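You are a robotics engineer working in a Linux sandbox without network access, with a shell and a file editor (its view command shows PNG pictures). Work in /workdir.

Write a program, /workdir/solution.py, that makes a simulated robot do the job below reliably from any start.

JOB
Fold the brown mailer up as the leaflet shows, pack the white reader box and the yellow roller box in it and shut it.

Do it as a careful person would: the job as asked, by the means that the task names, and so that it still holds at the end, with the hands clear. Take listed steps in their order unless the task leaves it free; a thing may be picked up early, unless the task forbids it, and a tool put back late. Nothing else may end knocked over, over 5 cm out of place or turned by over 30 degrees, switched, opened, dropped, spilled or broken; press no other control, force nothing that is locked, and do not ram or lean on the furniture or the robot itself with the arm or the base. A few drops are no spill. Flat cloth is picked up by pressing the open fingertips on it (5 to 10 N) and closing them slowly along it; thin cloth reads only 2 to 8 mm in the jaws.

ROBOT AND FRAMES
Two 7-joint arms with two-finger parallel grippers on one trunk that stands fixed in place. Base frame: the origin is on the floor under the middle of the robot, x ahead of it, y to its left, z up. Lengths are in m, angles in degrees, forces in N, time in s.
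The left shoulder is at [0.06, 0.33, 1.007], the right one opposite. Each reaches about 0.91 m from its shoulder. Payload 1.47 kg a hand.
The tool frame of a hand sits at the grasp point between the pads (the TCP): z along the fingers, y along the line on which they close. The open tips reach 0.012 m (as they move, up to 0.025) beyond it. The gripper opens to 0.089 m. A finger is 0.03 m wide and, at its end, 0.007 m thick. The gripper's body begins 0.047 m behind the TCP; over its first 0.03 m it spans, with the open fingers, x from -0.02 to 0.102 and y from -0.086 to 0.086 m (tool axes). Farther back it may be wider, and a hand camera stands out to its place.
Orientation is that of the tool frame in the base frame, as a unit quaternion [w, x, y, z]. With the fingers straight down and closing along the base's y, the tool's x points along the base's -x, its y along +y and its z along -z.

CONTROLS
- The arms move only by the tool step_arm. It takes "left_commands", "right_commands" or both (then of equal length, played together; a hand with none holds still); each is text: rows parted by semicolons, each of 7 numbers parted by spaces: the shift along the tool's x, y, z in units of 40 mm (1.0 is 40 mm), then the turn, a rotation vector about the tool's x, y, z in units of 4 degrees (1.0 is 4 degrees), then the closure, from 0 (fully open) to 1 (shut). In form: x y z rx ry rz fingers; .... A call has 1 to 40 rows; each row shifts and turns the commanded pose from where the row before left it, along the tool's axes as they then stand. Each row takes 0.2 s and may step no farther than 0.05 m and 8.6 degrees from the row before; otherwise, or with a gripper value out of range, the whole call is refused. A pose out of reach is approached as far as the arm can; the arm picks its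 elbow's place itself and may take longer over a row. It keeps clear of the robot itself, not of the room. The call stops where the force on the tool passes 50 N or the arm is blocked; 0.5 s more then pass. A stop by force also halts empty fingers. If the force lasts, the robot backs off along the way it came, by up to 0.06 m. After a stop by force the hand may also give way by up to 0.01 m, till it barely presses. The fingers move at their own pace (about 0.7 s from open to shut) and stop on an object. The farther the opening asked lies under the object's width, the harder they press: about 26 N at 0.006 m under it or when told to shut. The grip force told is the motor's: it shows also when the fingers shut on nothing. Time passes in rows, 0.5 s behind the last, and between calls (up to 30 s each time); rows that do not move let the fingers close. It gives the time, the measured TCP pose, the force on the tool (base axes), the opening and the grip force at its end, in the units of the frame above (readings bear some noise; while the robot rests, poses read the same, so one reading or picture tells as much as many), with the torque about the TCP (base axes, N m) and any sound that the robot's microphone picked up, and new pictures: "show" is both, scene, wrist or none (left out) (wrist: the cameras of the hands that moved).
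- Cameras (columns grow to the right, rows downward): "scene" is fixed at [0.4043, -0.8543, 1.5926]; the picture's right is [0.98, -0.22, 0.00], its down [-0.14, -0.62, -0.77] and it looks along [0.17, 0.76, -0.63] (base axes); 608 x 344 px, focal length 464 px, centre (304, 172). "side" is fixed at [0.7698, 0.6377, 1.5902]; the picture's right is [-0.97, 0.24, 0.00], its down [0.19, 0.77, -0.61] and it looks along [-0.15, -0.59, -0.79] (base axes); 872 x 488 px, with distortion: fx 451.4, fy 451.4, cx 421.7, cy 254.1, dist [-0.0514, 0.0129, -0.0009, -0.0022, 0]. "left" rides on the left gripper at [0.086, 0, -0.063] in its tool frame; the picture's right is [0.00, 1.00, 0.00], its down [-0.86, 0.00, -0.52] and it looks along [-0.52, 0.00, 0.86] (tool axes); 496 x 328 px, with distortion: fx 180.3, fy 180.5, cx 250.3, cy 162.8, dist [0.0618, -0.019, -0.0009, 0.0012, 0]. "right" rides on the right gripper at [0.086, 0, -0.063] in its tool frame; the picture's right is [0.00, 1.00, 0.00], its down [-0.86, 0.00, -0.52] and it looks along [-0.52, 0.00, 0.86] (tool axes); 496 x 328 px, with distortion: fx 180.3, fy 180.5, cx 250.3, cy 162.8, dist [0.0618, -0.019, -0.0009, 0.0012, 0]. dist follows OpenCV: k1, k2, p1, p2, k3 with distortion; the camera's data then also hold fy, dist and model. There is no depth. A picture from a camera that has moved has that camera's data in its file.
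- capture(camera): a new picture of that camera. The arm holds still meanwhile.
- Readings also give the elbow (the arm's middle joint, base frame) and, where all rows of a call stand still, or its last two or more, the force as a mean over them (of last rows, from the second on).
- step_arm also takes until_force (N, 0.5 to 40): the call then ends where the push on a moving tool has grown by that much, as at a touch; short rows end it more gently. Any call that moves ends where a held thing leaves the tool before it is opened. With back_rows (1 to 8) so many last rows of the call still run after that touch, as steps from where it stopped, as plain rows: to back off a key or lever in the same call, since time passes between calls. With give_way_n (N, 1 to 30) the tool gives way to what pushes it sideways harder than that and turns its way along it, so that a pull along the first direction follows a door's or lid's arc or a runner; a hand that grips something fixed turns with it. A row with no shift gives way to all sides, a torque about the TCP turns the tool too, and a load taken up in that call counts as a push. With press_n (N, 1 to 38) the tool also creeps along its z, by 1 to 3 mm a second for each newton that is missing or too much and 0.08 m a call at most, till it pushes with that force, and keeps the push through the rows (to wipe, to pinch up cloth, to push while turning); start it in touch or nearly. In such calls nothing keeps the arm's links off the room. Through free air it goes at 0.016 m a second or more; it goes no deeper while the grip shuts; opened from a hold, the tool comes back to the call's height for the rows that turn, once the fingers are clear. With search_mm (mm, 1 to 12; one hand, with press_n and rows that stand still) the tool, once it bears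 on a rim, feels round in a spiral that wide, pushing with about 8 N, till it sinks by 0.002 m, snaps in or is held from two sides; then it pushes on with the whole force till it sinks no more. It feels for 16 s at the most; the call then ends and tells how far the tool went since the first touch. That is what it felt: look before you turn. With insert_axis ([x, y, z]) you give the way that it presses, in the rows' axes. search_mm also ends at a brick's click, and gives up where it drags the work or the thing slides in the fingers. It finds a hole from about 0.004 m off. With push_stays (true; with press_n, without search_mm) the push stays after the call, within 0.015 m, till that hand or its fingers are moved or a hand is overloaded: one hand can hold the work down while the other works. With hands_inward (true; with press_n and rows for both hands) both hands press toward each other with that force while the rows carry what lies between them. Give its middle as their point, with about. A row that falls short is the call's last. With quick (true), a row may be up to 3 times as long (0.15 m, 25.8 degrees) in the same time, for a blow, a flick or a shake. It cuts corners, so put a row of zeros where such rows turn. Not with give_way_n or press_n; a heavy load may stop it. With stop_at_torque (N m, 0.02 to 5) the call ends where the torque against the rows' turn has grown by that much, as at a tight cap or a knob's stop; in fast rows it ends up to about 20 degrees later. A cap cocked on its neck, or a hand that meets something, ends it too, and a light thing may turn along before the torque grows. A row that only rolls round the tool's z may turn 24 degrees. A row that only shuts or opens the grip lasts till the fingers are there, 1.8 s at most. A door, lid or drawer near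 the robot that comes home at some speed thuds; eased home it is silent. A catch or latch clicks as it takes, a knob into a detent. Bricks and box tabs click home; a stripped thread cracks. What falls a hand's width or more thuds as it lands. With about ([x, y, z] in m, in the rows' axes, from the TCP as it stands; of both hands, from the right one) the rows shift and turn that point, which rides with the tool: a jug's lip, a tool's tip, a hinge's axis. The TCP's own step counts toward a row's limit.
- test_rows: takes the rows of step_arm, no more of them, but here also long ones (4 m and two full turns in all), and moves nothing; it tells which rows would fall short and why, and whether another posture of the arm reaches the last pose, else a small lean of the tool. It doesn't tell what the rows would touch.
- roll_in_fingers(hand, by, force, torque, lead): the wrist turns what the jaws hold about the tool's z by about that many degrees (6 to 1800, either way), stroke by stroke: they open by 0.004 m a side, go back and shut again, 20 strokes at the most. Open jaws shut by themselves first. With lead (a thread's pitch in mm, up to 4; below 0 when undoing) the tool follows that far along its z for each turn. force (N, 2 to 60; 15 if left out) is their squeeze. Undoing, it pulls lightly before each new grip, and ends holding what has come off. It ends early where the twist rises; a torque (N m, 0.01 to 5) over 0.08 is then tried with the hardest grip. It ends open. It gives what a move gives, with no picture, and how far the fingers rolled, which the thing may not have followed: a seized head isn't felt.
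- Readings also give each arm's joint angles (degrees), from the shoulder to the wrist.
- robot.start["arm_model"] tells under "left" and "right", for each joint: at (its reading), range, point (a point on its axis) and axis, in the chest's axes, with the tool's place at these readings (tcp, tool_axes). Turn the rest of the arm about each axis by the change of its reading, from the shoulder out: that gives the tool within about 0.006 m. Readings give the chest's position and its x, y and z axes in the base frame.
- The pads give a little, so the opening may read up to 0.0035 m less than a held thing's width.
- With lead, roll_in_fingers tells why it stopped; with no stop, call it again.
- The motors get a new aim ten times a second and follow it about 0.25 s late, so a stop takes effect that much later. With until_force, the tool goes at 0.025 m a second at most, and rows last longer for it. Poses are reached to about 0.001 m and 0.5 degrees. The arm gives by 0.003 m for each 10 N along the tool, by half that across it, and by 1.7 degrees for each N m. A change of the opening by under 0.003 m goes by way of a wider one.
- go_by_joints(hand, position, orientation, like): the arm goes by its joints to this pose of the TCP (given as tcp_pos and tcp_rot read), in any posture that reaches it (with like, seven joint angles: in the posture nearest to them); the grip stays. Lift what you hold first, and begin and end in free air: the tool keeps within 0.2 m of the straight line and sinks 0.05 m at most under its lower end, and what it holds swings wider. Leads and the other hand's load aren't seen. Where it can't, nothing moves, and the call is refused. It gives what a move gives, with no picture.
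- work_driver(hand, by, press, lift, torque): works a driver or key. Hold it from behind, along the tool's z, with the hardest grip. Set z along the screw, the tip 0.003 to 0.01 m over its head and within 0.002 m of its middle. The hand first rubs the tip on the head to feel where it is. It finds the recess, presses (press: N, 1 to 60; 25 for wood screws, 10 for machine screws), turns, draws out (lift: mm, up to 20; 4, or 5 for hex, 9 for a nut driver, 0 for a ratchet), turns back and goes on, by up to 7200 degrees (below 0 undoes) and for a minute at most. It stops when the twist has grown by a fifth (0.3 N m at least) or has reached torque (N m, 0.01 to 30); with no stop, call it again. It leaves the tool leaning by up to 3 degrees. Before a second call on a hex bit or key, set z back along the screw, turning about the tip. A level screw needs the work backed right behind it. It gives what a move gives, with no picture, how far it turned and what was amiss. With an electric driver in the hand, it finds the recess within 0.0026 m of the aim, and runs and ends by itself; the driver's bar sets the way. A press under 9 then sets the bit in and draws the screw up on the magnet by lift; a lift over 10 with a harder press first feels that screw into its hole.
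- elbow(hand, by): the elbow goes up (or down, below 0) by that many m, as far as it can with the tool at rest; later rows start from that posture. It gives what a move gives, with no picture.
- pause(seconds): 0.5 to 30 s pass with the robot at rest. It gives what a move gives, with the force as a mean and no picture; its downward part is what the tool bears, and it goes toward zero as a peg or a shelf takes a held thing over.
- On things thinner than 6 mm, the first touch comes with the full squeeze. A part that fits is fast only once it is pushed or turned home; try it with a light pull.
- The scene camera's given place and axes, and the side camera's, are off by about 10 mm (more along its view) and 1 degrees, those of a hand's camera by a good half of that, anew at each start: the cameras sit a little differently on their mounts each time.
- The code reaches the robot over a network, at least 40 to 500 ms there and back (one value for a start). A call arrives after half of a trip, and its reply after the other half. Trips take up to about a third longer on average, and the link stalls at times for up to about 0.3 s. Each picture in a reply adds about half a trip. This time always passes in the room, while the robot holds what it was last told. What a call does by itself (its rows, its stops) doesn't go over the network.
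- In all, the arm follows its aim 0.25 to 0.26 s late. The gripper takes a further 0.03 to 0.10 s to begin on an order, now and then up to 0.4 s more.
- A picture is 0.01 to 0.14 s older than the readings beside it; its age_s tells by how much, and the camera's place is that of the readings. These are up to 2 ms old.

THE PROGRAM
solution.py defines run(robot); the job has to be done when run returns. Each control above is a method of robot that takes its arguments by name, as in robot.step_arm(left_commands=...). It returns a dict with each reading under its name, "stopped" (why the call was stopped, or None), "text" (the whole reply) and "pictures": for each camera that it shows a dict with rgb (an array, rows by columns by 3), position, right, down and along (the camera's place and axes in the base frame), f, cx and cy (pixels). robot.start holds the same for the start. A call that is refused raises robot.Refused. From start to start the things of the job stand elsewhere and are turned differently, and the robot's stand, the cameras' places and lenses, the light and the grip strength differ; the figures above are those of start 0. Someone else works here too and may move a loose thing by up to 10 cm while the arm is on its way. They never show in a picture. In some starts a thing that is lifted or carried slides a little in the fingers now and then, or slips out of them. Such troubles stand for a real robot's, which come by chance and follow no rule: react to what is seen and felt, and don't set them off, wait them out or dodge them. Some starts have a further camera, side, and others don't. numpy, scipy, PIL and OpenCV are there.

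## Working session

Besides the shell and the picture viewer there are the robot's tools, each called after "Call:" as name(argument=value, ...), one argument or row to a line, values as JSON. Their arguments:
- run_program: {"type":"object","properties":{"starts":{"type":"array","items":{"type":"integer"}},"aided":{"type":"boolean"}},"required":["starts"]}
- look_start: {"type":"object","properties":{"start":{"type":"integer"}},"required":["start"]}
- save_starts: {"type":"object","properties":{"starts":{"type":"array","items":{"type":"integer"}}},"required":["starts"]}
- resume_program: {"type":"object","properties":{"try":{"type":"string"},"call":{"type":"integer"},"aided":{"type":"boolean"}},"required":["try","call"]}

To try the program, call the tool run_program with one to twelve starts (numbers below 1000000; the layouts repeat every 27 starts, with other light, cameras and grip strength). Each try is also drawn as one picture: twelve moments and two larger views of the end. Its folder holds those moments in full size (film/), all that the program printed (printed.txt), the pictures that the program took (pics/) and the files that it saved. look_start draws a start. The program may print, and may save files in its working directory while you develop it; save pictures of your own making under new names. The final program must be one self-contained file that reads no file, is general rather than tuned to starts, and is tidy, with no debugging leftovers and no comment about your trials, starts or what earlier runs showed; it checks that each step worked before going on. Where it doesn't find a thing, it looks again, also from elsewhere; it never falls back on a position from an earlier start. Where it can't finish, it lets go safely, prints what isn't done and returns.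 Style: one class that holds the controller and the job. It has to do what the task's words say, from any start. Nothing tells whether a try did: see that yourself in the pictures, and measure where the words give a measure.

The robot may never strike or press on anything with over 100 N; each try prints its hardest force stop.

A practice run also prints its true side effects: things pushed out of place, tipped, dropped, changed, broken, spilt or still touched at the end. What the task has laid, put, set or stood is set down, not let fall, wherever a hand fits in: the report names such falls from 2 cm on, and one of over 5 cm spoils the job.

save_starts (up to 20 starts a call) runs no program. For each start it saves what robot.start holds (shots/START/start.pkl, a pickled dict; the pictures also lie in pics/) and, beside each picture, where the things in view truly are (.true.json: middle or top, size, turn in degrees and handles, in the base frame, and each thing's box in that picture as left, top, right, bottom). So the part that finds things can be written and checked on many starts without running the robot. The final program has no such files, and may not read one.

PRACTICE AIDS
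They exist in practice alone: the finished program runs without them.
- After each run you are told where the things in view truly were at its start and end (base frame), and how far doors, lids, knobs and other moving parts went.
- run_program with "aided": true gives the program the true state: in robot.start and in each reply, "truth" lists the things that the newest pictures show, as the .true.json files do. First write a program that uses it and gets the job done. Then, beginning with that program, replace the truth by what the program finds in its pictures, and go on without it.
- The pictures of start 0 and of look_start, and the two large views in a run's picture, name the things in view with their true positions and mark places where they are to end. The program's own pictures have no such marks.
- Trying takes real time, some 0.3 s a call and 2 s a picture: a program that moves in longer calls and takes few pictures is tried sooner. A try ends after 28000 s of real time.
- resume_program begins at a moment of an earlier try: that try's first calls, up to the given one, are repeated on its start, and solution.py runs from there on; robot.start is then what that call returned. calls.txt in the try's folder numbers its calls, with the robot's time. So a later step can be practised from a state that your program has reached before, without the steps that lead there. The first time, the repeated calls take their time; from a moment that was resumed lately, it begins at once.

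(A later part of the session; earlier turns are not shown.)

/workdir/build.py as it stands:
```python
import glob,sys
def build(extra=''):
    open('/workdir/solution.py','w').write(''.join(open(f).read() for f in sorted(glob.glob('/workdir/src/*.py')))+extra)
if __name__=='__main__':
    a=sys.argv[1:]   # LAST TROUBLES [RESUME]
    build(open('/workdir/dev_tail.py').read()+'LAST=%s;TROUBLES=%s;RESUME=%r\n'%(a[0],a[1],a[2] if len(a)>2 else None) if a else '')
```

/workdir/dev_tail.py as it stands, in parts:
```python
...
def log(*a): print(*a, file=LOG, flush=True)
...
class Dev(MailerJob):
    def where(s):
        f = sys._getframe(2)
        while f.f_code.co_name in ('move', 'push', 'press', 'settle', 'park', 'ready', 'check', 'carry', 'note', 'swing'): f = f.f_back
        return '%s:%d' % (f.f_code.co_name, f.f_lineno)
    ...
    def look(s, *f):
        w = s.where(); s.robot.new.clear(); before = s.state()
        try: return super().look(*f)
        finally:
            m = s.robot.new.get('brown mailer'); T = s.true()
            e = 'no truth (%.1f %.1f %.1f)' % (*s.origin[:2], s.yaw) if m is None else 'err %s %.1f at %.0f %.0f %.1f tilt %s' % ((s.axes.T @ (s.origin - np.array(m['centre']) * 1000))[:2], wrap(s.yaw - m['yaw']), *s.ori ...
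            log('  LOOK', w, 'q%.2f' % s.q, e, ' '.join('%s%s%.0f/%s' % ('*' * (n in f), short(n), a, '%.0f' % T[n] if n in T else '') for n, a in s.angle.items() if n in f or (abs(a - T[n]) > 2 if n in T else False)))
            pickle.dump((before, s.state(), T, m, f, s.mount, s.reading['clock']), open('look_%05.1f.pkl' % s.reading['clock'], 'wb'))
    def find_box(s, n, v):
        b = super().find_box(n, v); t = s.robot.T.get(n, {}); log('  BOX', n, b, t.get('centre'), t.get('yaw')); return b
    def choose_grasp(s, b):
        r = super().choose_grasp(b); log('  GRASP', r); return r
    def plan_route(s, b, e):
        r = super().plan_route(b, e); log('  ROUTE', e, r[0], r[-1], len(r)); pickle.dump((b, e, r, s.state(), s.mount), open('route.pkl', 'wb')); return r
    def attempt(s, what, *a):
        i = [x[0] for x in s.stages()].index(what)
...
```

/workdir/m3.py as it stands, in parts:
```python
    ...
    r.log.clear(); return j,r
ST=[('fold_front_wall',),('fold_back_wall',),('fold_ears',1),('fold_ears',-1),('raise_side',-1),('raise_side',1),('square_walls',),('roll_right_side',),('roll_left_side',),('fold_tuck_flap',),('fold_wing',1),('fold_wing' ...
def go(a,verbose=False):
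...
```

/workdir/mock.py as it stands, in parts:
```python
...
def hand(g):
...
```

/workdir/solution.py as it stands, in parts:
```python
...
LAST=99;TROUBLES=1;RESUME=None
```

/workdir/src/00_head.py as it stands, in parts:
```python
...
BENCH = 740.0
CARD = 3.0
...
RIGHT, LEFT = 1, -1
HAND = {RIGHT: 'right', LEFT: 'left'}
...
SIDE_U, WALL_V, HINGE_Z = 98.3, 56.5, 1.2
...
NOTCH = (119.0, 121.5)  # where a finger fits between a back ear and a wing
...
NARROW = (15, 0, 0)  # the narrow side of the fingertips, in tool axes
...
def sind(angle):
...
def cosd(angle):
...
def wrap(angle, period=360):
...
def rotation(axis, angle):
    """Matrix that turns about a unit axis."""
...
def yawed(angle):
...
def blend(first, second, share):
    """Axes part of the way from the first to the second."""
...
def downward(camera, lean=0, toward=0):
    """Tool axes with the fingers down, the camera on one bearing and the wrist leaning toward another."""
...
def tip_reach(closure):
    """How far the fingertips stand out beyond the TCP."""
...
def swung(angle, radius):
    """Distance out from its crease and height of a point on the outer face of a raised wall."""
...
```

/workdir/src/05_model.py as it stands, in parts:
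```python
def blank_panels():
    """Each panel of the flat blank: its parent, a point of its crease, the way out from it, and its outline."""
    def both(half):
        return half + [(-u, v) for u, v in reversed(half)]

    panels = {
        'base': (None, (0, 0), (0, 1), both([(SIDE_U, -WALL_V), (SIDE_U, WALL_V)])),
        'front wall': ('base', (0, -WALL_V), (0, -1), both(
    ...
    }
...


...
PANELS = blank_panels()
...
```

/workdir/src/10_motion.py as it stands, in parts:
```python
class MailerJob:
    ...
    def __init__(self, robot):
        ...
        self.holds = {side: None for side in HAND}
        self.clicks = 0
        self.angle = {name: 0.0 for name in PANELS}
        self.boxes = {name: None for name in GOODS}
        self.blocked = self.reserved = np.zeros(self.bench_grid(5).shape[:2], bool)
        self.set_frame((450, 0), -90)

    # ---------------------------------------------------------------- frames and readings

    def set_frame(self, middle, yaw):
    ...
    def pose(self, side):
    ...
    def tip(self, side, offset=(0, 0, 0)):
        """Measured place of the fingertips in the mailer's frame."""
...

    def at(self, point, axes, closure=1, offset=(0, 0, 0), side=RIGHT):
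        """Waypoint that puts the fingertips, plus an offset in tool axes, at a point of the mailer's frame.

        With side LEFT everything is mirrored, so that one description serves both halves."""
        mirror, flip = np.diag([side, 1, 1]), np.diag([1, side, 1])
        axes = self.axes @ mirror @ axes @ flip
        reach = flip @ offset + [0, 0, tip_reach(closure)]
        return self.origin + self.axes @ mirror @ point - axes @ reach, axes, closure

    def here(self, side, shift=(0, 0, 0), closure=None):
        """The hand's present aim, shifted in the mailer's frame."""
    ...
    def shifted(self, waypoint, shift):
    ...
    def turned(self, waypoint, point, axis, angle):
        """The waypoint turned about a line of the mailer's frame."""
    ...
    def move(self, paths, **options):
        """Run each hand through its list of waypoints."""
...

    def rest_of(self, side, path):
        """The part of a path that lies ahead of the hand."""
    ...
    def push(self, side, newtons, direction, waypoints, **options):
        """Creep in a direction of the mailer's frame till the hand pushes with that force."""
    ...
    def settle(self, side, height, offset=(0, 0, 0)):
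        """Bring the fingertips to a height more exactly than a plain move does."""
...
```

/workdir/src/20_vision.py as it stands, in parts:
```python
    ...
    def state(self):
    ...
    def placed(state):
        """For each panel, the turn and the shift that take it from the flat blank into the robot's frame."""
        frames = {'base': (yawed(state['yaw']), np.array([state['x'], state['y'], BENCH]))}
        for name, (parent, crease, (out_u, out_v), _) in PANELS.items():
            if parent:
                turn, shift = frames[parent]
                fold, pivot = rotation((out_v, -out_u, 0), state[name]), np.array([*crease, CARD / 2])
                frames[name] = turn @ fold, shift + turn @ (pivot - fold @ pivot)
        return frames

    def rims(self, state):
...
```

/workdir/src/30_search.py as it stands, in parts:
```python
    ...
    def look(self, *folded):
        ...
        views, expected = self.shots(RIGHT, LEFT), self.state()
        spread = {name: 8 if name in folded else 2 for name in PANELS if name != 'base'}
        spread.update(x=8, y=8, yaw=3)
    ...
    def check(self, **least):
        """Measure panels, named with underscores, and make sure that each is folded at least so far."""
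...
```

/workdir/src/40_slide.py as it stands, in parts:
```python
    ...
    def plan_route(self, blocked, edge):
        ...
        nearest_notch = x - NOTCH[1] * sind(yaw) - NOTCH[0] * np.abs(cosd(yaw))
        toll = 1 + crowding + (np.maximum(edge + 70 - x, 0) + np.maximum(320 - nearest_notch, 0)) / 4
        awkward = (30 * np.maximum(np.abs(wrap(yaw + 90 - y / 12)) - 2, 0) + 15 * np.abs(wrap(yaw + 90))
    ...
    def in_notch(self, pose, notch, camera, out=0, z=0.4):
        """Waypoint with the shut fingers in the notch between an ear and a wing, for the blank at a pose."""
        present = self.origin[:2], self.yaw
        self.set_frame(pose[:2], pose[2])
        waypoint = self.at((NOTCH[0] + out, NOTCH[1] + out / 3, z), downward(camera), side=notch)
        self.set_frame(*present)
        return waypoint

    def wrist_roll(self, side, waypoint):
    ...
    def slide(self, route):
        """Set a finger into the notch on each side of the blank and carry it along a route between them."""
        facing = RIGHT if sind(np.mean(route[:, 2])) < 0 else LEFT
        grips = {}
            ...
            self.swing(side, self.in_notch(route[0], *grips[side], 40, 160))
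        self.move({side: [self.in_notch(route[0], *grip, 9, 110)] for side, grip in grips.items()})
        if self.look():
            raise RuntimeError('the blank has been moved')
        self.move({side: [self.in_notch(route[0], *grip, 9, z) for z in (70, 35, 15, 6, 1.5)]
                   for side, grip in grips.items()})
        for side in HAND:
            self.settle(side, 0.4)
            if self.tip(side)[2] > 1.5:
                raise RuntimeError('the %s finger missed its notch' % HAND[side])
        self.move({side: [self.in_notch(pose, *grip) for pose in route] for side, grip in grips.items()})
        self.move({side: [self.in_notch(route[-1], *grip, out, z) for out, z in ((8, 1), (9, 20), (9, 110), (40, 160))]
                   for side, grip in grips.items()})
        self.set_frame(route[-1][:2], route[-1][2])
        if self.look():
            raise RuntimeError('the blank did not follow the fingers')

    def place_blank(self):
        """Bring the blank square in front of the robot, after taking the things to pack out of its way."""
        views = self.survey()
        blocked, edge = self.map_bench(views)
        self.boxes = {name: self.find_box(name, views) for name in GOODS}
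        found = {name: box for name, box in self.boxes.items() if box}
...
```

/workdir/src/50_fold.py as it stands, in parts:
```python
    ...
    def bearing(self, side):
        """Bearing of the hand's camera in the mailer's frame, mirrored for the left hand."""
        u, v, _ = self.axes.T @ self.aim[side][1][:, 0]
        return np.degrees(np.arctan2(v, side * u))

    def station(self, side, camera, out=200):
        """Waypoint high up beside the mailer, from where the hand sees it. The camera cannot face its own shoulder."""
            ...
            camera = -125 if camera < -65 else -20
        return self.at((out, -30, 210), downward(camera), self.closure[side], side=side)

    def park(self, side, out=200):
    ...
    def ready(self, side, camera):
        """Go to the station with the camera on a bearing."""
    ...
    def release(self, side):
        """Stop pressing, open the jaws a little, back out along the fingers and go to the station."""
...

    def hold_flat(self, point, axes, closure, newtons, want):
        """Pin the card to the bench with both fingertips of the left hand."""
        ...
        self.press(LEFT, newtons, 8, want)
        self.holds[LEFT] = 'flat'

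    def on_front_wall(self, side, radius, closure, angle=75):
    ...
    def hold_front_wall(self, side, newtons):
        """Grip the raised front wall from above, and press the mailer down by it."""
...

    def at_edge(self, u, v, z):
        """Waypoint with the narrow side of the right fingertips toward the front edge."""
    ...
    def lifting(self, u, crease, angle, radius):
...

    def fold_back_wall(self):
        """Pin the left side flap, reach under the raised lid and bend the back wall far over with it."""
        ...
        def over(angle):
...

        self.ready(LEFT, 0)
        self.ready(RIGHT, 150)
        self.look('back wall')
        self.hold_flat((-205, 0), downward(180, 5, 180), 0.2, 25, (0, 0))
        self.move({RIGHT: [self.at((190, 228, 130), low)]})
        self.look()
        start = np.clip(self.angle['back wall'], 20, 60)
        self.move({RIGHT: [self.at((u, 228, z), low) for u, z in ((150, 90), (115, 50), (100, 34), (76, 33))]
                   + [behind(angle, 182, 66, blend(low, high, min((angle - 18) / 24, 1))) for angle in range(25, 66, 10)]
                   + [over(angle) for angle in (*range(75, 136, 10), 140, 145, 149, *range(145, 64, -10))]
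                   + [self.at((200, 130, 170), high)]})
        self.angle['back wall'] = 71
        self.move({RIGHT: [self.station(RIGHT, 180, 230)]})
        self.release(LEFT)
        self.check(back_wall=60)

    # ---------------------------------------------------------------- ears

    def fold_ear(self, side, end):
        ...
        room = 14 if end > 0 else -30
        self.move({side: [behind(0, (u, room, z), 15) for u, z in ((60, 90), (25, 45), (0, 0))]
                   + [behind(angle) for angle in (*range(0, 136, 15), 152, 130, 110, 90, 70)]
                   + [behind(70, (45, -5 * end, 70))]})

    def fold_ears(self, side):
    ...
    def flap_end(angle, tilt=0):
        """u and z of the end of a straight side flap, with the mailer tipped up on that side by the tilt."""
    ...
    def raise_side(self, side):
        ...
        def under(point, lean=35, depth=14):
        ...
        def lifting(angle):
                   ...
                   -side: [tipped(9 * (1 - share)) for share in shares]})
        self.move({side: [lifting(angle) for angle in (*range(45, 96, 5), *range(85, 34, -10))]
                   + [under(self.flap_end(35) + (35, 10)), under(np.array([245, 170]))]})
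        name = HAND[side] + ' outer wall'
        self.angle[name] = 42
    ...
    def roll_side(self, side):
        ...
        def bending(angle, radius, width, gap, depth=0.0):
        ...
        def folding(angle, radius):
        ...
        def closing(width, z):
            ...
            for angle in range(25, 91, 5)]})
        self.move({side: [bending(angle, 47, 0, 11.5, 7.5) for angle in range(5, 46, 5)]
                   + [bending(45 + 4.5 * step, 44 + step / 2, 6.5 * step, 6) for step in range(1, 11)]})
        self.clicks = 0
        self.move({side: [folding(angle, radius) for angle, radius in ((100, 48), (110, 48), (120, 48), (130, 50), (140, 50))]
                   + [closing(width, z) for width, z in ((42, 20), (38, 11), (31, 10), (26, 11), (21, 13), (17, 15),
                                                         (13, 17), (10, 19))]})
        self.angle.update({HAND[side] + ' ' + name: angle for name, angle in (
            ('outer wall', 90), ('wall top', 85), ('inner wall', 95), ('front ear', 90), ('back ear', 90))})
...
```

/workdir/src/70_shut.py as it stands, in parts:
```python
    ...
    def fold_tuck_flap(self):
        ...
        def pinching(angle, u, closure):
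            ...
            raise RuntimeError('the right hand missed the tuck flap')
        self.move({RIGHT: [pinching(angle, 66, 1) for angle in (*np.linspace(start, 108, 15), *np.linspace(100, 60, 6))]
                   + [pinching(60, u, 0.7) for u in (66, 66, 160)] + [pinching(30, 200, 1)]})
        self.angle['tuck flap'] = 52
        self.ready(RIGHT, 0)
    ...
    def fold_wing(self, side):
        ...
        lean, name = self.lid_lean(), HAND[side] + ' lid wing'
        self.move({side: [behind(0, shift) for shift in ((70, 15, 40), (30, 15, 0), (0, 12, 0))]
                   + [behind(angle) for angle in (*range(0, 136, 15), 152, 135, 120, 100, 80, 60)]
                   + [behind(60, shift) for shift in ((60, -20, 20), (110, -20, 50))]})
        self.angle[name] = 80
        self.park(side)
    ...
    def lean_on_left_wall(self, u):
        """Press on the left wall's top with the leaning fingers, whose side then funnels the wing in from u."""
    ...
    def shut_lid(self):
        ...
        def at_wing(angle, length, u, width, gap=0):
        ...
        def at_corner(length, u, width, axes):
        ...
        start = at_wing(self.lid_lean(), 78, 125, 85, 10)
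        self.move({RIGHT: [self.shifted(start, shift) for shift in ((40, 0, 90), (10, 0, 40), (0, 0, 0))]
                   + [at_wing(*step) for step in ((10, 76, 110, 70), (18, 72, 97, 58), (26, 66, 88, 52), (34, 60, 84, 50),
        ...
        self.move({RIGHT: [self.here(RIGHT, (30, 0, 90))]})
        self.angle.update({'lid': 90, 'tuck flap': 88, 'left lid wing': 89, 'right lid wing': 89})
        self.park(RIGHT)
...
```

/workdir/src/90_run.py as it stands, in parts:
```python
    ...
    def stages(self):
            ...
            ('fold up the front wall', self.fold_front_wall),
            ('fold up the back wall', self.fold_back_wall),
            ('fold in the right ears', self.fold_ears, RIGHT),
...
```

```bash
cd /workdir && cat > /tmp/ed1.py <<'EOF'
import re
def sub(f,a,b,n=1):
    s=open('/workdir/src/'+f).read(); assert s.count(a)>=1,(f,a); assert n==0 or s.count(a)==n,(f,a,s.count(a)); open('/workdir/src/'+f,'w').write(s.replace(a,b))
EOF
cat > /tmp/e.py <<'EOF'
exec(open('/tmp/ed1.py').read())
sub('10_motion.py','''    def at(self, point, axes, closure=1, offset=(0, 0, 0), side=RIGHT):
        """Waypoint that puts the fingertips, plus an offset in tool axes, at a point of the mailer's frame.

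        With side LEFT everything is mirrored, so that one description serves both halves."""
        mirror, flip = np.diag([side, 1, 1]), np.diag([1, side, 1])
        axes = self.axes @ mirror @ axes @ flip
        reach = flip @ offset + [0, 0, tip_reach(closure)]
        return self.origin + self.axes @ mirror @ point - axes @ reach, axes, closure
''','''    def at(self, point, axes, closure=1, offset=(0, 0, 0), side=RIGHT, place=None):
        """Waypoint that puts the fingertips, plus an offset in tool axes, at a point of the mailer's frame.

        With side LEFT everything is mirrored, so that one description serves both halves.
        With a place (x, y and yaw) the mailer is thought to lie there."""
        x, y, yaw = (*self.origin[:2], self.yaw) if place is None else place
        frame, flip = yawed(yaw) @ np.diag([side, 1, 1]), np.diag([1, side, 1])
        axes = frame @ axes @ flip
        reach = flip @ offset + [0, 0, tip_reach(closure)]
        return (x, y, BENCH) + frame @ point - axes @ reach, axes, closure
''')
sub('10_motion.py','''    def rest_of(self''','''    def strokes(self, side, *paths):
        """Run a hand through several paths. It lags behind its aim, so it reaches a turning point only at a path's end."""
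        for path in paths:
            self.move({side: path})

    def rest_of(self''')
sub('20_vision.py','''        frames = {'base': (yawed(state['yaw']), np.array([state['x'], state['y'], BENCH]))}
        for name, (parent, crease, (out_u, out_v), _) in PANELS.items():
            if parent:
                turn, shift = frames[parent]
                fold, pivot = rotation((out_v, -out_u, 0), state[name]), np.array([*crease, CARD / 2])
                frames[name] = turn @ fold, shift + turn @ (pivot - fold @ pivot)
        return frames
''','''        frames = {}
        for name, (parent, crease, (out_u, out_v), _) in PANELS.items():
            turn, shift = frames[parent] if parent else (yawed(state['yaw']), np.array([state['x'], state['y'], BENCH]))
            fold, pivot = rotation((out_v, -out_u, 0), state[name]), np.array([*crease, CARD / 2])
            frames[name] = turn @ fold, shift + turn @ (pivot - fold @ pivot)
        return frames
''')
sub('00_head.py',"'base': (None, (0, 0), (0, 1),","'base': (None, (0, WALL_V), (0, -1),")
sub('00_head.py','''the way out from it, and its outline."""''','''the way out from it, and its outline.

    The base has no parent; its angle tells how far it has tipped up about the back crease."""''')
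sub('30_search.py',"spread = {name: 8 if name in folded else 2 for name in PANELS if name != 'base'}","spread = {name: 8 if name in folded else 0.1 if name == 'base' else 2 for name in PANELS}")
sub('40_slide.py','''        present = self.origin[:2], self.yaw
        self.set_frame(pose[:2], pose[2])
        waypoint = self.at((NOTCH[0] + out, NOTCH[1] + out / 3, z), downward(camera), side=notch)
        self.set_frame(*present)
        return waypoint
''','''        return self.at((NOTCH[0] + out, NOTCH[1] + out / 3, z), downward(camera), side=notch, place=pose)
''')
sub('40_slide.py',"np.maximum(320 - nearest_notch, 0)) / 4","np.maximum(max(320, edge + 25) - nearest_notch, 0)) / 4")
s=open('/workdir/src/40_slide.py').read()
a=s.index("        self.move({side: [self.in_notch(route[0], *grip, 9, 110)]"); b=s.index("    def place_blank")
s=s[:a]+'''        self.move({side: [self.in_notch(route[0], *grip, 9, 110)] for side, grip in grips.items()})
        if self.look():
            raise RuntimeError('the blank has been moved')
        start = *self.origin[:2], route[0, 2] + wrap(self.yaw - route[0, 2])
        self.move({side: [self.in_notch(start, *grip, 9, z) for z in (70, 35, 15, 6, 1.5)]
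                   for side, grip in grips.items()})
        self.move({side: [self.here(side)] * 5 for side in HAND}, press_n=3)
        for side in HAND:
            if self.tip(side)[2] > 1.6:
                raise RuntimeError('the %s finger missed its notch' % HAND[side])
        heights = {side: self.aim[side][0][2] - self.in_notch(start, *grips[side], z=0)[0][2] for side in HAND}
        self.move({side: [self.in_notch(pose, *grip, z=heights[side]) for pose in (start, *route[1:])]
                   for side, grip in grips.items()}, press_n=3)
        self.move({side: [self.in_notch(route[-1], *grip, out, z) for out, z in ((8, 1), (9, 20), (9, 110), (40, 160))]
                   for side, grip in grips.items()})
        self.set_frame(route[-1][:2], route[-1][2])
        self.look()
        if np.linalg.norm(self.origin[:2] - route[-1][:2]) > 15 or abs(wrap(self.yaw - route[-1][2])) > 4:
            raise RuntimeError('the blank did not follow the fingers')

'''+s[b:]
s=s.replace('''        facing = RIGHT if''','''        route = np.vstack([[*self.origin[:2], route[0, 2] + wrap(self.yaw - route[0, 2])], route[1:]])
        facing = RIGHT if''')
open('/workdir/src/40_slide.py','w').write(s)

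sub('50_fold.py','''        """Bearing of the hand's camera in the mailer's frame, mirrored for the left hand."""
        u, v, _ = self.axes.T @ self.aim[side][1][:, 0]
        return np.degrees(np.arctan2(v, side * u))
''','''        """Bearing of the hand's camera: 0 is outward, away from the other arm, and 90 straight ahead."""
        x, y, _ = self.aim[side][1][:, 0]
        return np.degrees(np.arctan2(x, -side * y))
''')
sub('50_fold.py',"downward(camera), self.closure[side], side=side)\n","downward(camera), self.closure[side], side=side, place=(*self.origin[:2], -90))\n")
s=open('/workdir/src/50_fold.py').read()
a=s.index("    def at_edge("); b=s.index("    def fold_back_wall")
s=s[:a]+'''    def lift_front_edge(self):
        """Push against the blank's front edge with the narrow side of the fingers, and lift it by friction."""
        def at_edge(out, z):
            return self.at((35, -WALL_V - out, z), downward(90, 1, 90), 1, NARROW)

        self.move({RIGHT: [at_edge(out, z) for out, z in ((74, 60), (72, 15), (69, 6), (66, 1.2))]})
        self.settle(RIGHT, 0.4, NARROW)
        self.push(RIGHT, 12, (0, 1, 0), [self.here(RIGHT)] * 7)
        radius = -WALL_V - self.tip(RIGHT, NARROW)[1]
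        if abs(radius - 60) > 6:
            raise RuntimeError('the finger missed the front edge')
        self.strokes(RIGHT, [at_edge(*swung(angle, min(radius, 61) - 6 + angle / 35)) for angle in range(4, 57, 4)],
                     [at_edge(*swung(56, 70))])

    def fold_front_wall(self):
        """Lift the front wall by its edge, then get under it and bend it far over, so that it stays up."""
        def behind(angle, radius, u=80, lean=None):
            out, height = swung(angle, radius)
            lean = lean or np.interp(angle, [115, 150], [35, 17])
            return self.at((u, -WALL_V - out, height), downward(90, lean, -90), 1, NARROW)

        self.ready(LEFT, 90)
        self.ready(RIGHT, 90)
        self.move({LEFT: [self.at((-15, 24, 130), downward(90, 15, 90), 0)],
                   RIGHT: [self.at((60, -130, 130), downward(90))]})
        if self.look('front wall') and self.angle['front wall'] < 5:
            self.place_blank()
            return self.fold_front_wall()
        self.hold_flat((-15, 24), downward(90, 20, 90), 0, 30, (0, 3))
        self.look()
        if self.angle['front wall'] < 20:
            self.lift_front_edge()
        self.strokes(RIGHT, [behind(30, 82, 50, 15), behind(15, 76)]
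                     + [behind(angle, 52) for angle in (*range(20, 141, 10), 149)],
                     [behind(angle, 54) for angle in range(135, 70, -15)] + [behind(75, 92)])
        self.angle['front wall'] = 75
        self.ready(RIGHT, 0)
        self.check(front_wall=62)

    def start_back_crease(self):
        """Pin the back wall and swing the base up by the front wall and down again, which leaves the lid raised."""
        def swinging(angle):
            grip = self.turned(self.on_front_wall(RIGHT, 18, 1), (0, WALL_V, HINGE_Z), (-1, 0, 0), angle)
            crease = 0, WALL_V - 2 * WALL_V * cosd(angle), HINGE_Z + 2 * WALL_V * sind(angle)
            return self.turned(grip, crease, (1, 0, 0), 0.5 * angle)

        if not self.holds[LEFT]:
            self.ready(LEFT, 90)
            self.ready(RIGHT, 0)
            self.look('base', 'back wall')
            if self.angle['back wall'] >= 18:
                return
        self.move({LEFT: [self.here(LEFT, (0, 0, 30))]})
        self.hold_flat((-30, 92), downward(90, 18, 90), 0, 30)
        self.hold_front_wall(RIGHT, 0)
        self.strokes(RIGHT, [swinging(angle) for angle in range(2, 59, 4)], [swinging(angle) for angle in (50, 42, 34, 27)])
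        self.release(LEFT)
        self.move({RIGHT: [swinging(angle) for angle in range(24, -1, -4)]})
        self.angle['back wall'] = 26
        self.ready(LEFT, 0)
        self.check(back_wall=18)

'''+s[b:]
s=s.replace("def hold_flat(self, point, axes, closure, newtons, want):","def hold_flat(self, point, axes, closure, newtons, want=None):")
s=s.replace('''        self.holds[LEFT] = 'flat'
''','''        self.holds[LEFT], self.angle['base'] = 'flat', 0
''')
s=s.replace('''        self.ready(LEFT, 0)
        self.ready(RIGHT, 150)
        self.look('back wall')
        self.hold_flat((-205, 0), downward(180, 5, 180), 0.2, 25, (0, 0))
        self.move({RIGHT: [self.at((190, 228, 130), low)]})
        self.look()
        start = np.clip(self.angle['back wall'], 20, 60)
        self.move({RIGHT: [self.at((u, 228, z), low) for u, z in ((150, 90), (115, 50), (100, 34), (76, 33))]
                   + [behind(angle, 182, 66, blend(low, high, min((angle - 18) / 24, 1))) for angle in range(25, 66, 10)]
                   + [over(angle) for angle in (*range(75, 136, 10), 140, 145, 149, *range(145, 64, -10))]
                   + [self.at((200, 130, 170), high)]})
        self.angle['back wall'] = 71
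        self.move({RIGHT: [self.station(RIGHT, 180, 230)]})
        self.release(LEFT)
        self.check(back_wall=60)
''','''        self.ready(LEFT, 0)
        if not self.holds[RIGHT]:
            self.look('base', 'back wall')
        self.hold_flat((-205, 0), downward(180, 5, 180), 0.2, 25, (0, 0))
        self.release(RIGHT)
        self.look()
        self.ready(RIGHT, 150)
        self.strokes(RIGHT, [self.at((u, 228, z), low) for u, z in ((190, 130), (150, 90), (115, 50), (100, 34), (76, 33))],
                     [behind(angle, 182, 66, blend(low, high, min((angle - 18) / 24, 1))) for angle in range(25, 66, 10)]
                     + [over(angle) for angle in (*range(75, 136, 10), 140, 145, 149)],
                     [over(angle) for angle in range(145, 64, -10)] + [self.at((200, 130, 170), high)])
        self.angle['back wall'] = 71
        self.move({RIGHT: [self.station(RIGHT, 180, 230)]})
        self.ready(RIGHT, 0)
        self.release(LEFT)
        self.check(back_wall=60)
''')
s=s.replace('''        self.move({side: [behind(0, (u, room, z), 15) for u, z in ((60, 90), (25, 45), (0, 0))]
                   + [behind(angle) for angle in (*range(0, 136, 15), 152, 130, 110, 90, 70)]
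                   + [behind(70, (45, -5 * end, 70))]})
''','''        self.strokes(side, [behind(0, (u, room, z), 15) for u, z in ((60, 90), (25, 45), (0, 0))],
                     [behind(angle) for angle in (*range(0, 136, 15), 152)],
                     [behind(angle) for angle in (130, 110, 90, 70)] + [behind(70, (45, -5 * end, 70))])
''')
s=s.replace('''        self.move({side: [lifting(angle) for angle in (*range(45, 96, 5), *range(85, 34, -10))]
                   + [under(self.flap_end(35) + (35, 10)), under(np.array([245, 170]))]})
''','''        self.strokes(side, [lifting(angle) for angle in range(45, 96, 5)], [lifting(angle) for angle in range(85, 34, -10)]
                     + [under(self.flap_end(35) + (35, 10)), under(np.array([245, 170]))])
''')
s=s.replace('''        self.move({side: [bending(angle, 47, 0, 11.5, 7.5) for angle in range(5, 46, 5)]
                   + [bending(45 + 4.5 * step, 44 + step / 2, 6.5 * step, 6) for step in range(1, 11)]})
        self.clicks = 0
        self.move({side: [folding(angle, radius) for angle, radius in ((100, 48), (110, 48), (120, 48), (130, 50), (140, 50))]
                   + [closing(width, z) for width, z in ((42, 20), (38, 11), (31, 10), (26, 11), (21, 13), (17, 15),
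                                                         (13, 17), (10, 19))]})
''','''        self.clicks = 0
        self.strokes(side, [bending(angle, 47, 0, 11.5, 7.5) for angle in range(5, 46, 5)],
                     [bending(45 + 4.5 * step, 44 + step / 2, 6.5 * step, 6) for step in range(1, 11)],
                     [folding(angle, 48 if angle < 130 else 50) for angle in range(100, 141, 10)]
                     + [closing(42, 20), closing(38, 11)],
                     [closing(*step) for step in ((31, 10), (26, 11), (21, 13), (17, 15), (13, 17), (10, 19))])
''')
open('/workdir/src/50_fold.py','w').write(s)
sub('70_shut.py','''        self.move({RIGHT: [pinching(angle, 66, 1) for angle in (*np.linspace(start, 108, 15), *np.linspace(100, 60, 6))]
                   + [pinching(60, u, 0.7) for u in (66, 66, 160)] + [pinching(30, 200, 1)]})
''','''        self.strokes(RIGHT, [pinching(angle, 66, 1) for angle in np.linspace(start, 110, 15)],
                     [pinching(angle, 66, 1) for angle in np.linspace(102, 60, 6)]
                     + [pinching(60, u, 0.7) for u in (66, 66, 160)] + [pinching(30, 200, 1)])
''')
sub('70_shut.py','''        self.move({side: [behind(0, shift) for shift in ((70, 15, 40), (30, 15, 0), (0, 12, 0))]
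                   + [behind(angle) for angle in (*range(0, 136, 15), 152, 135, 120, 100, 80, 60)]
                   + [behind(60, shift) for shift in ((60, -20, 20), (110, -20, 50))]})
''','''        self.strokes(side, [behind(0, shift) for shift in ((70, 15, 40), (30, 15, 0), (0, 12, 0))],
                     [behind(angle) for angle in (*range(0, 136, 15), 152)],
                     [behind(angle) for angle in (135, 120, 100, 80, 60)]
                     + [behind(60, shift) for shift in ((60, -20, 20), (110, -20, 50))])
''')
s=open('/workdir/src/70_shut.py').read()
a=s.index("        self.move({RIGHT: [self.shifted(start, shift)"); b=s.index("        self.angle.update({'lid': 90")
s=s[:a]+'''        self.strokes(RIGHT, [self.shifted(start, shift) for shift in ((40, 0, 90), (10, 0, 40), (0, 0, 0))],
                     [at_wing(*step) for step in ((10, 76, 110, 70), (18, 72, 97, 58), (26, 66, 88, 52), (34, 60, 84, 50),
                                                  (40, 57, 84, 50))],
                     [at_wing(angle, 56, 84, 48) for angle in (44, 48, 51, 54)],
                     [at_corner(60, 55, 70, downward(40, 18, 10)), at_corner(66, 55, 88, downward(35, 14, 60)),
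                      at_corner(68, 50, 88, downward(18, 15, 90)), at_corner(68, 35, 88, downward(0, 15, 90))],
                     [at_flap(54, bend, radius) for bend, radius in ((55, 44), (70, 42), (85, 40), (100, 38), (115, 36))],
                     [at_flap(*step) for step in ((57, 115, 35), (60, 115, 34), (63, 113, 32), (66, 110, 30), (69, 106, 28))])
        self.lean_on_left_wall(93)
        self.strokes(RIGHT, [on_top(*step) for step in ((70, 72, -8), (74, 76, 5), (80, 80, 14), (86, 84, 18), (90, 86, 18),
                                                        (93, 86, 18))],
                     [on_top(angle, 86, 18) for angle in (90, 85, 75)])
        self.move({RIGHT: [self.here(RIGHT, (30, 0, 90))]})
'''+s[b:]
open('/workdir/src/70_shut.py','w').write(s)
sub('90_run.py','''            ('fold up the back wall',''','''            ('start the back crease', self.start_back_crease),
            ('fold up the back wall',''')
s=open('/workdir/dev_tail.py').read()
s=s.replace("'carry', 'note', 'swing')","'carry', 'note', 'swing', 'strokes')")
s=s.replace('''        try: return super().look(*f)
        finally:
''','''        moved = False
        try: moved = super().look(*f); return moved
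        except RuntimeError:
            if not (CHEAT and s.robot.new): raise
            return False
        finally:
''')
s=s.replace('''s.reading['clock'], 'wb'))
''','''s.reading['clock'], 'wb'))
            if CHEAT:
                if m is not None and m['tilt'] < 2 and (np.abs(s.origin[:2] - np.array(m['centre'][:2]) * 1000).max() > 3 or abs(wrap(s.yaw - m['yaw'])) > 1.6):
                    s.set_frame(np.array(m['centre'][:2]) * 1000, m['yaw']); log('   CHEAT pose')
                if m is not None and abs(s.angle['base'] - m['tilt']) > 4: s.angle['base'] = m['tilt']
                for n in T:
                    if abs(s.angle[n] - T[n]) > 6: s.angle[n] = T[n]
''')
open('/workdir/dev_tail.py','w').write(s)
s=open('/workdir/build.py').read()
s=s.replace("'LAST=%s;TROUBLES=%s;RESUME=%r\\n'%(a[0],a[1],a[2] if len(a)>2 else None)","'CHEAT=%r;LAST=%s;TROUBLES=%s;RESUME=%r\\n'%(a[0].endswith('c'),a[0].rstrip('c'),a[1],a[2] if len(a)>2 else None)")
open('/workdir/build.py','w').write(s)
s=open('/workdir/m3.py').read()
s=s.replace("('fold_back_wall',)","('start_back_crease',),('fold_back_wall',)")
open('/workdir/m3.py','w').write(s)
EOF
python /tmp/e.py && python m3.py 470 20 -90 v | cut -c1-150 | sed -n 8,52p; grep -n "def look" -A22 dev_tail.py | cut -c1-120 | tail -12
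```

```text
44-        r = super().choose_grasp(b); log('  GRASP', r); return r
45-    def plan_route(s, b, e):
46-        r = super().plan_route(b, e); log('  ROUTE', e, r[0], r[-1], len(r)); pickle.dump((b, e, r, s.state(), s.moun
47-    def attempt(s, what, *a):
48-        i = [x[0] for x in s.stages()].index(what)
49-        if i < s.first: return True
50-        if i > LAST: raise Quit
51-        log('== STAGE', i, what, s.reading['clock'])
52-        pickle.dump({k: v for k, v in s.__dict__.items() if k not in ('robot', 'reading')} | dict(first=i), open('sta
53-        return super().attempt(what, *a)
54-    def let_go(s):
55-        log('== TROUBLE', repr(sys.exc_info()[1])); s.troubles += 1Traceback (most recent call last):
  File "/tmp/e.py", line 41, in <module>
    sub('00_head.py',"'base': (None, (0, 0), (0, 1),","'base': (None, (0, WALL_V), (0, -1),")
    ~~~^^^^^^^^^^^^^^^^^^^^^^^^^^^^^^^^^^^^^^^^^^^^^^^^^^^^^^^^^^^^^^^^^^^^^^^^^^^^^^^^^^^^^^
  File "<string>", line 3, in sub
AssertionError: ('00_head.py', "'base': (None, (0, 0), (0, 1),")
```

```bash
cd /workdir && python - <<'EOF'
s=open('/tmp/e.py').read()
a=s.index("sub('10_motion.py'"); b=s.index("sub('00_head.py',\"'base'")
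s=s[:a]+s[b:].replace("sub('00_head.py'","sub('05_model.py'")
open('/tmp/e.py','w').write(s)
EOF
python /tmp/e.py && python m3.py 470 20 -90 v | cut -c1-150 | sed -n 3,50p
```

```text
  3 ready:811        t   12 hands  99 arms  289 bodyz  207  207 minx  317  328  [ 16 -14   0 132   0  62  16]
  4 ready:811        t   16 hands  99 arms  289 bodyz  207  207 minx  317  328  [ 22 -11   0 130   0  61  22]
  5 fold_front_wall:886 t   18 hands  36 arms   80 bodyz  172  199 minx  369  246  [31 26  0 96  8 72 27] [ 46  -7   0 137   0  50  46]
  6 hold_flat:827    t   20 hands  55 arms   77 bodyz   42  199 minx  470  246  [30 40  0 94 11 64 24]
  7 hold_flat:828    t   23 hands  72 arms   76 bodyz   42  199 minx  463  246  [30 38  0 97 11 63 24]
  8 lift_front_edge:868 t   25 hands  30 arms   79 bodyz   42   70 minx  463  238  [ 49  13   0 140   2  28  48]
  9 lift_front_edge:870 t   27 hands  30 arms   84 bodyz   42   70 minx  463  245  [ 49  13   0 140   2  28  48]Traceback (most recent call last):
  File "/workdir/m3.py", line 24, in <module>
    if len(sys.argv)>1: print(go(tuple(map(float,sys.argv[1:4])),len(sys.argv)>4))
                              ~~^^^^^^^^^^^^^^^^^^^^^^^^^^^^^^^^^^^^^^^^^^^^^^^^^
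  File "/workdir/m3.py", line 17, in go
    r.log.clear(); t=r.t; getattr(j,n)(*k)
                          ~~~~~~~~~~~~^^^^
  File "solution.py", line 894, in fold_front_wall
    if self.angle['back wall'] < 18:
        ~~~~~~~~~^^^^^^^^^^^^^
  File "solution.py", line 873, in lift_front_edge
    """Pin the back wall and swing all that lies before it up and down again, which leaves the lid raised."""
        ^^^^^^^^^^^^^^^^^^^^^^^^^^^^^^^^^^^^^^^^^^^^^^^^^^^^^^
RuntimeError: the finger missed the front edge
```

```bash
cd /workdir && sed -i 's/if abs(radius - 60) > 6:/if abs(radius - 60) > 7:/' src/50_fold.py && python m3.py 470 20 -90 v | cut -c1-130 | sed -n 12,44p;  python m3.py 470 20 -90
```

```text
 12 strokes:338      t   37 hands  34 arms   53 bodyz   42   49 minx  463  156  [ 35  12   0 140 -38  17  71]
 13 strokes:338      t   39 hands  46 arms   73 bodyz   42   83 minx  463  180  [ 47  -6   0 153 -74  26 113]
 14 park:805         t   41 hands  99 arms  123 bodyz   42  186 minx  463  227  [ 23 -12  -1 128   0  63  22]
 15 ready:811        t   45 hands  99 arms  159 bodyz   42  207 minx  463  327  [ 22 -12   0 128   0  63 112]
 16 start_back_crease:915 t   46 hands  99 arms  155 bodyz   72  207 minx  463  327  [30 35  0 96 11 67 24]
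 17 hold_flat:827    t   48 hands  99 arms  179 bodyz   46  207 minx  511  327  [26 48  0 79  8 69 22]
 18 hold_flat:828    t   51 hands  99 arms  193 bodyz   46  207 minx  528  327  [26 47  0 81  8 68 22]
 19 ready:811        t   55 hands  99 arms  193 bodyz   46  207 minx  528  327  [ 22 -12   0 128   0  63 112]
 20 hold_front_wall:841 t   58 hands  93 arms  128 bodyz   46   72 minx  528  247  [ 42  13   0 140 -32  19 161]
 21 strokes:338      t   62 hands  29 arms   30 bodyz   46   88 minx  528  277  [ 33  22   0 101   8  69 119]
 22 strokes:338      t   64 hands  52 arms   54 bodyz   46  138 minx  528  320  [ 40  11   0 128  -1  40 131]
 23 release:819      t   66 hands  69 arms   87 bodyz   46  138 minx  528  320  [25 46  0 69  8 82 23]
 24 park:805         t   68 hands  62 arms   85 bodyz  172  138 minx  317  320  [ 16 -14   0 132   0  62  16]
 25 start_back_crease:920 t   70 hands  99 arms  127 bodyz  207   72 minx  317  274  [ 42  13   0 140 -32  19 161]
 26 ready:811        t   74 hands  99 arms  169 bodyz  207   72 minx  317  274  [ 16 -14   0 132   0  62 106]
 27 ready:811        t   78 hands  99 arms  169 bodyz  207   72 minx  317  274  [ 16 -14   0 132   0  62 106]
 28 hold_flat:827    t   81 hands  99 arms  176 bodyz   68   72 minx  330  274  [ 13  13   0 140  11  26  93]
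 29 hold_flat:828    t   84 hands  99 arms  189 bodyz   68   72 minx  341  274  [ 13  12   0 141  11  26  93]
 30 release:819      t   86 hands  99 arms  188 bodyz   68   72 minx  341  242  [ 46  -3   0 142 -21  32 153]
 31 park:805         t   88 hands  99 arms  243 bodyz   68  204 minx  341  269  [ 22 -12   0 128   0  63 112]
 32 ready:811        t   92 hands  99 arms  289 bodyz   68  207 minx  341  327  [ 22 -12   0 128   0  63 -38]
 33 strokes:338      t   95 hands  99 arms  312 bodyz   68   53 minx  341  361  [   9   54    0   77   62   60 -119]
 34 strokes:338      t  100 hands  99 arms  178 bodyz   68   68 minx  341  392  [ 23  30   0 107  31  58 -87]
 35 strokes:338      t  104 hands  99 arms  178 bodyz   68   83 minx  341  392  [  -8   34    0   94   58   87 -128]
 36 fold_back_wall:950 t  107 hands  99 arms  311 bodyz   68  201 minx  341  319  [ 17 -14   0 130   0  64 -73]
 37 ready:811        t  111 hands  99 arms  333 bodyz   68  207 minx  341  327  [ 22 -12   0 128   0  63 112]
 38 release:819      t  113 hands  99 arms  333 bodyz   68  207 minx  335  327  [ 11   0   0 139   8  41  96]
 39 park:805         t  114 hands  99 arms  306 bodyz  207  207 minx  317  327  [ 16 -14   0 131   0  63 106]
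 40 ready:811        t  118 hands  99 arms  306 bodyz  207  207 minx  317  327  [ 22 -12   0 128   0  63 112]
 41 ready:811        t  122 hands  99 arms  306 bodyz  207  207 minx  317  327  [ 16 -14   0 131   0  63 106]
 42 hold_front_wall:841 t  126 hands  99 arms  171 bodyz   72  207 minx  242  327  [ 37   9   0 145 -34  16 159]
 43 hold_front_wall:847 t  128 hands  99 arms  171 bodyz   72  207 minx  269  327  [ 37   8   0 146 -34  16 159]
 44 strokes:338      t  130 hands  99 arms  129 bodyz   72   76 minx  269  238  [ 32   1   0 154  30  21  95]
((470.0, 20.0, -90.0), 476, ['X156@fold_front_wall'])
```

```bash
cd /workdir && python build.py 99c 2
```

```text
(no output)
```

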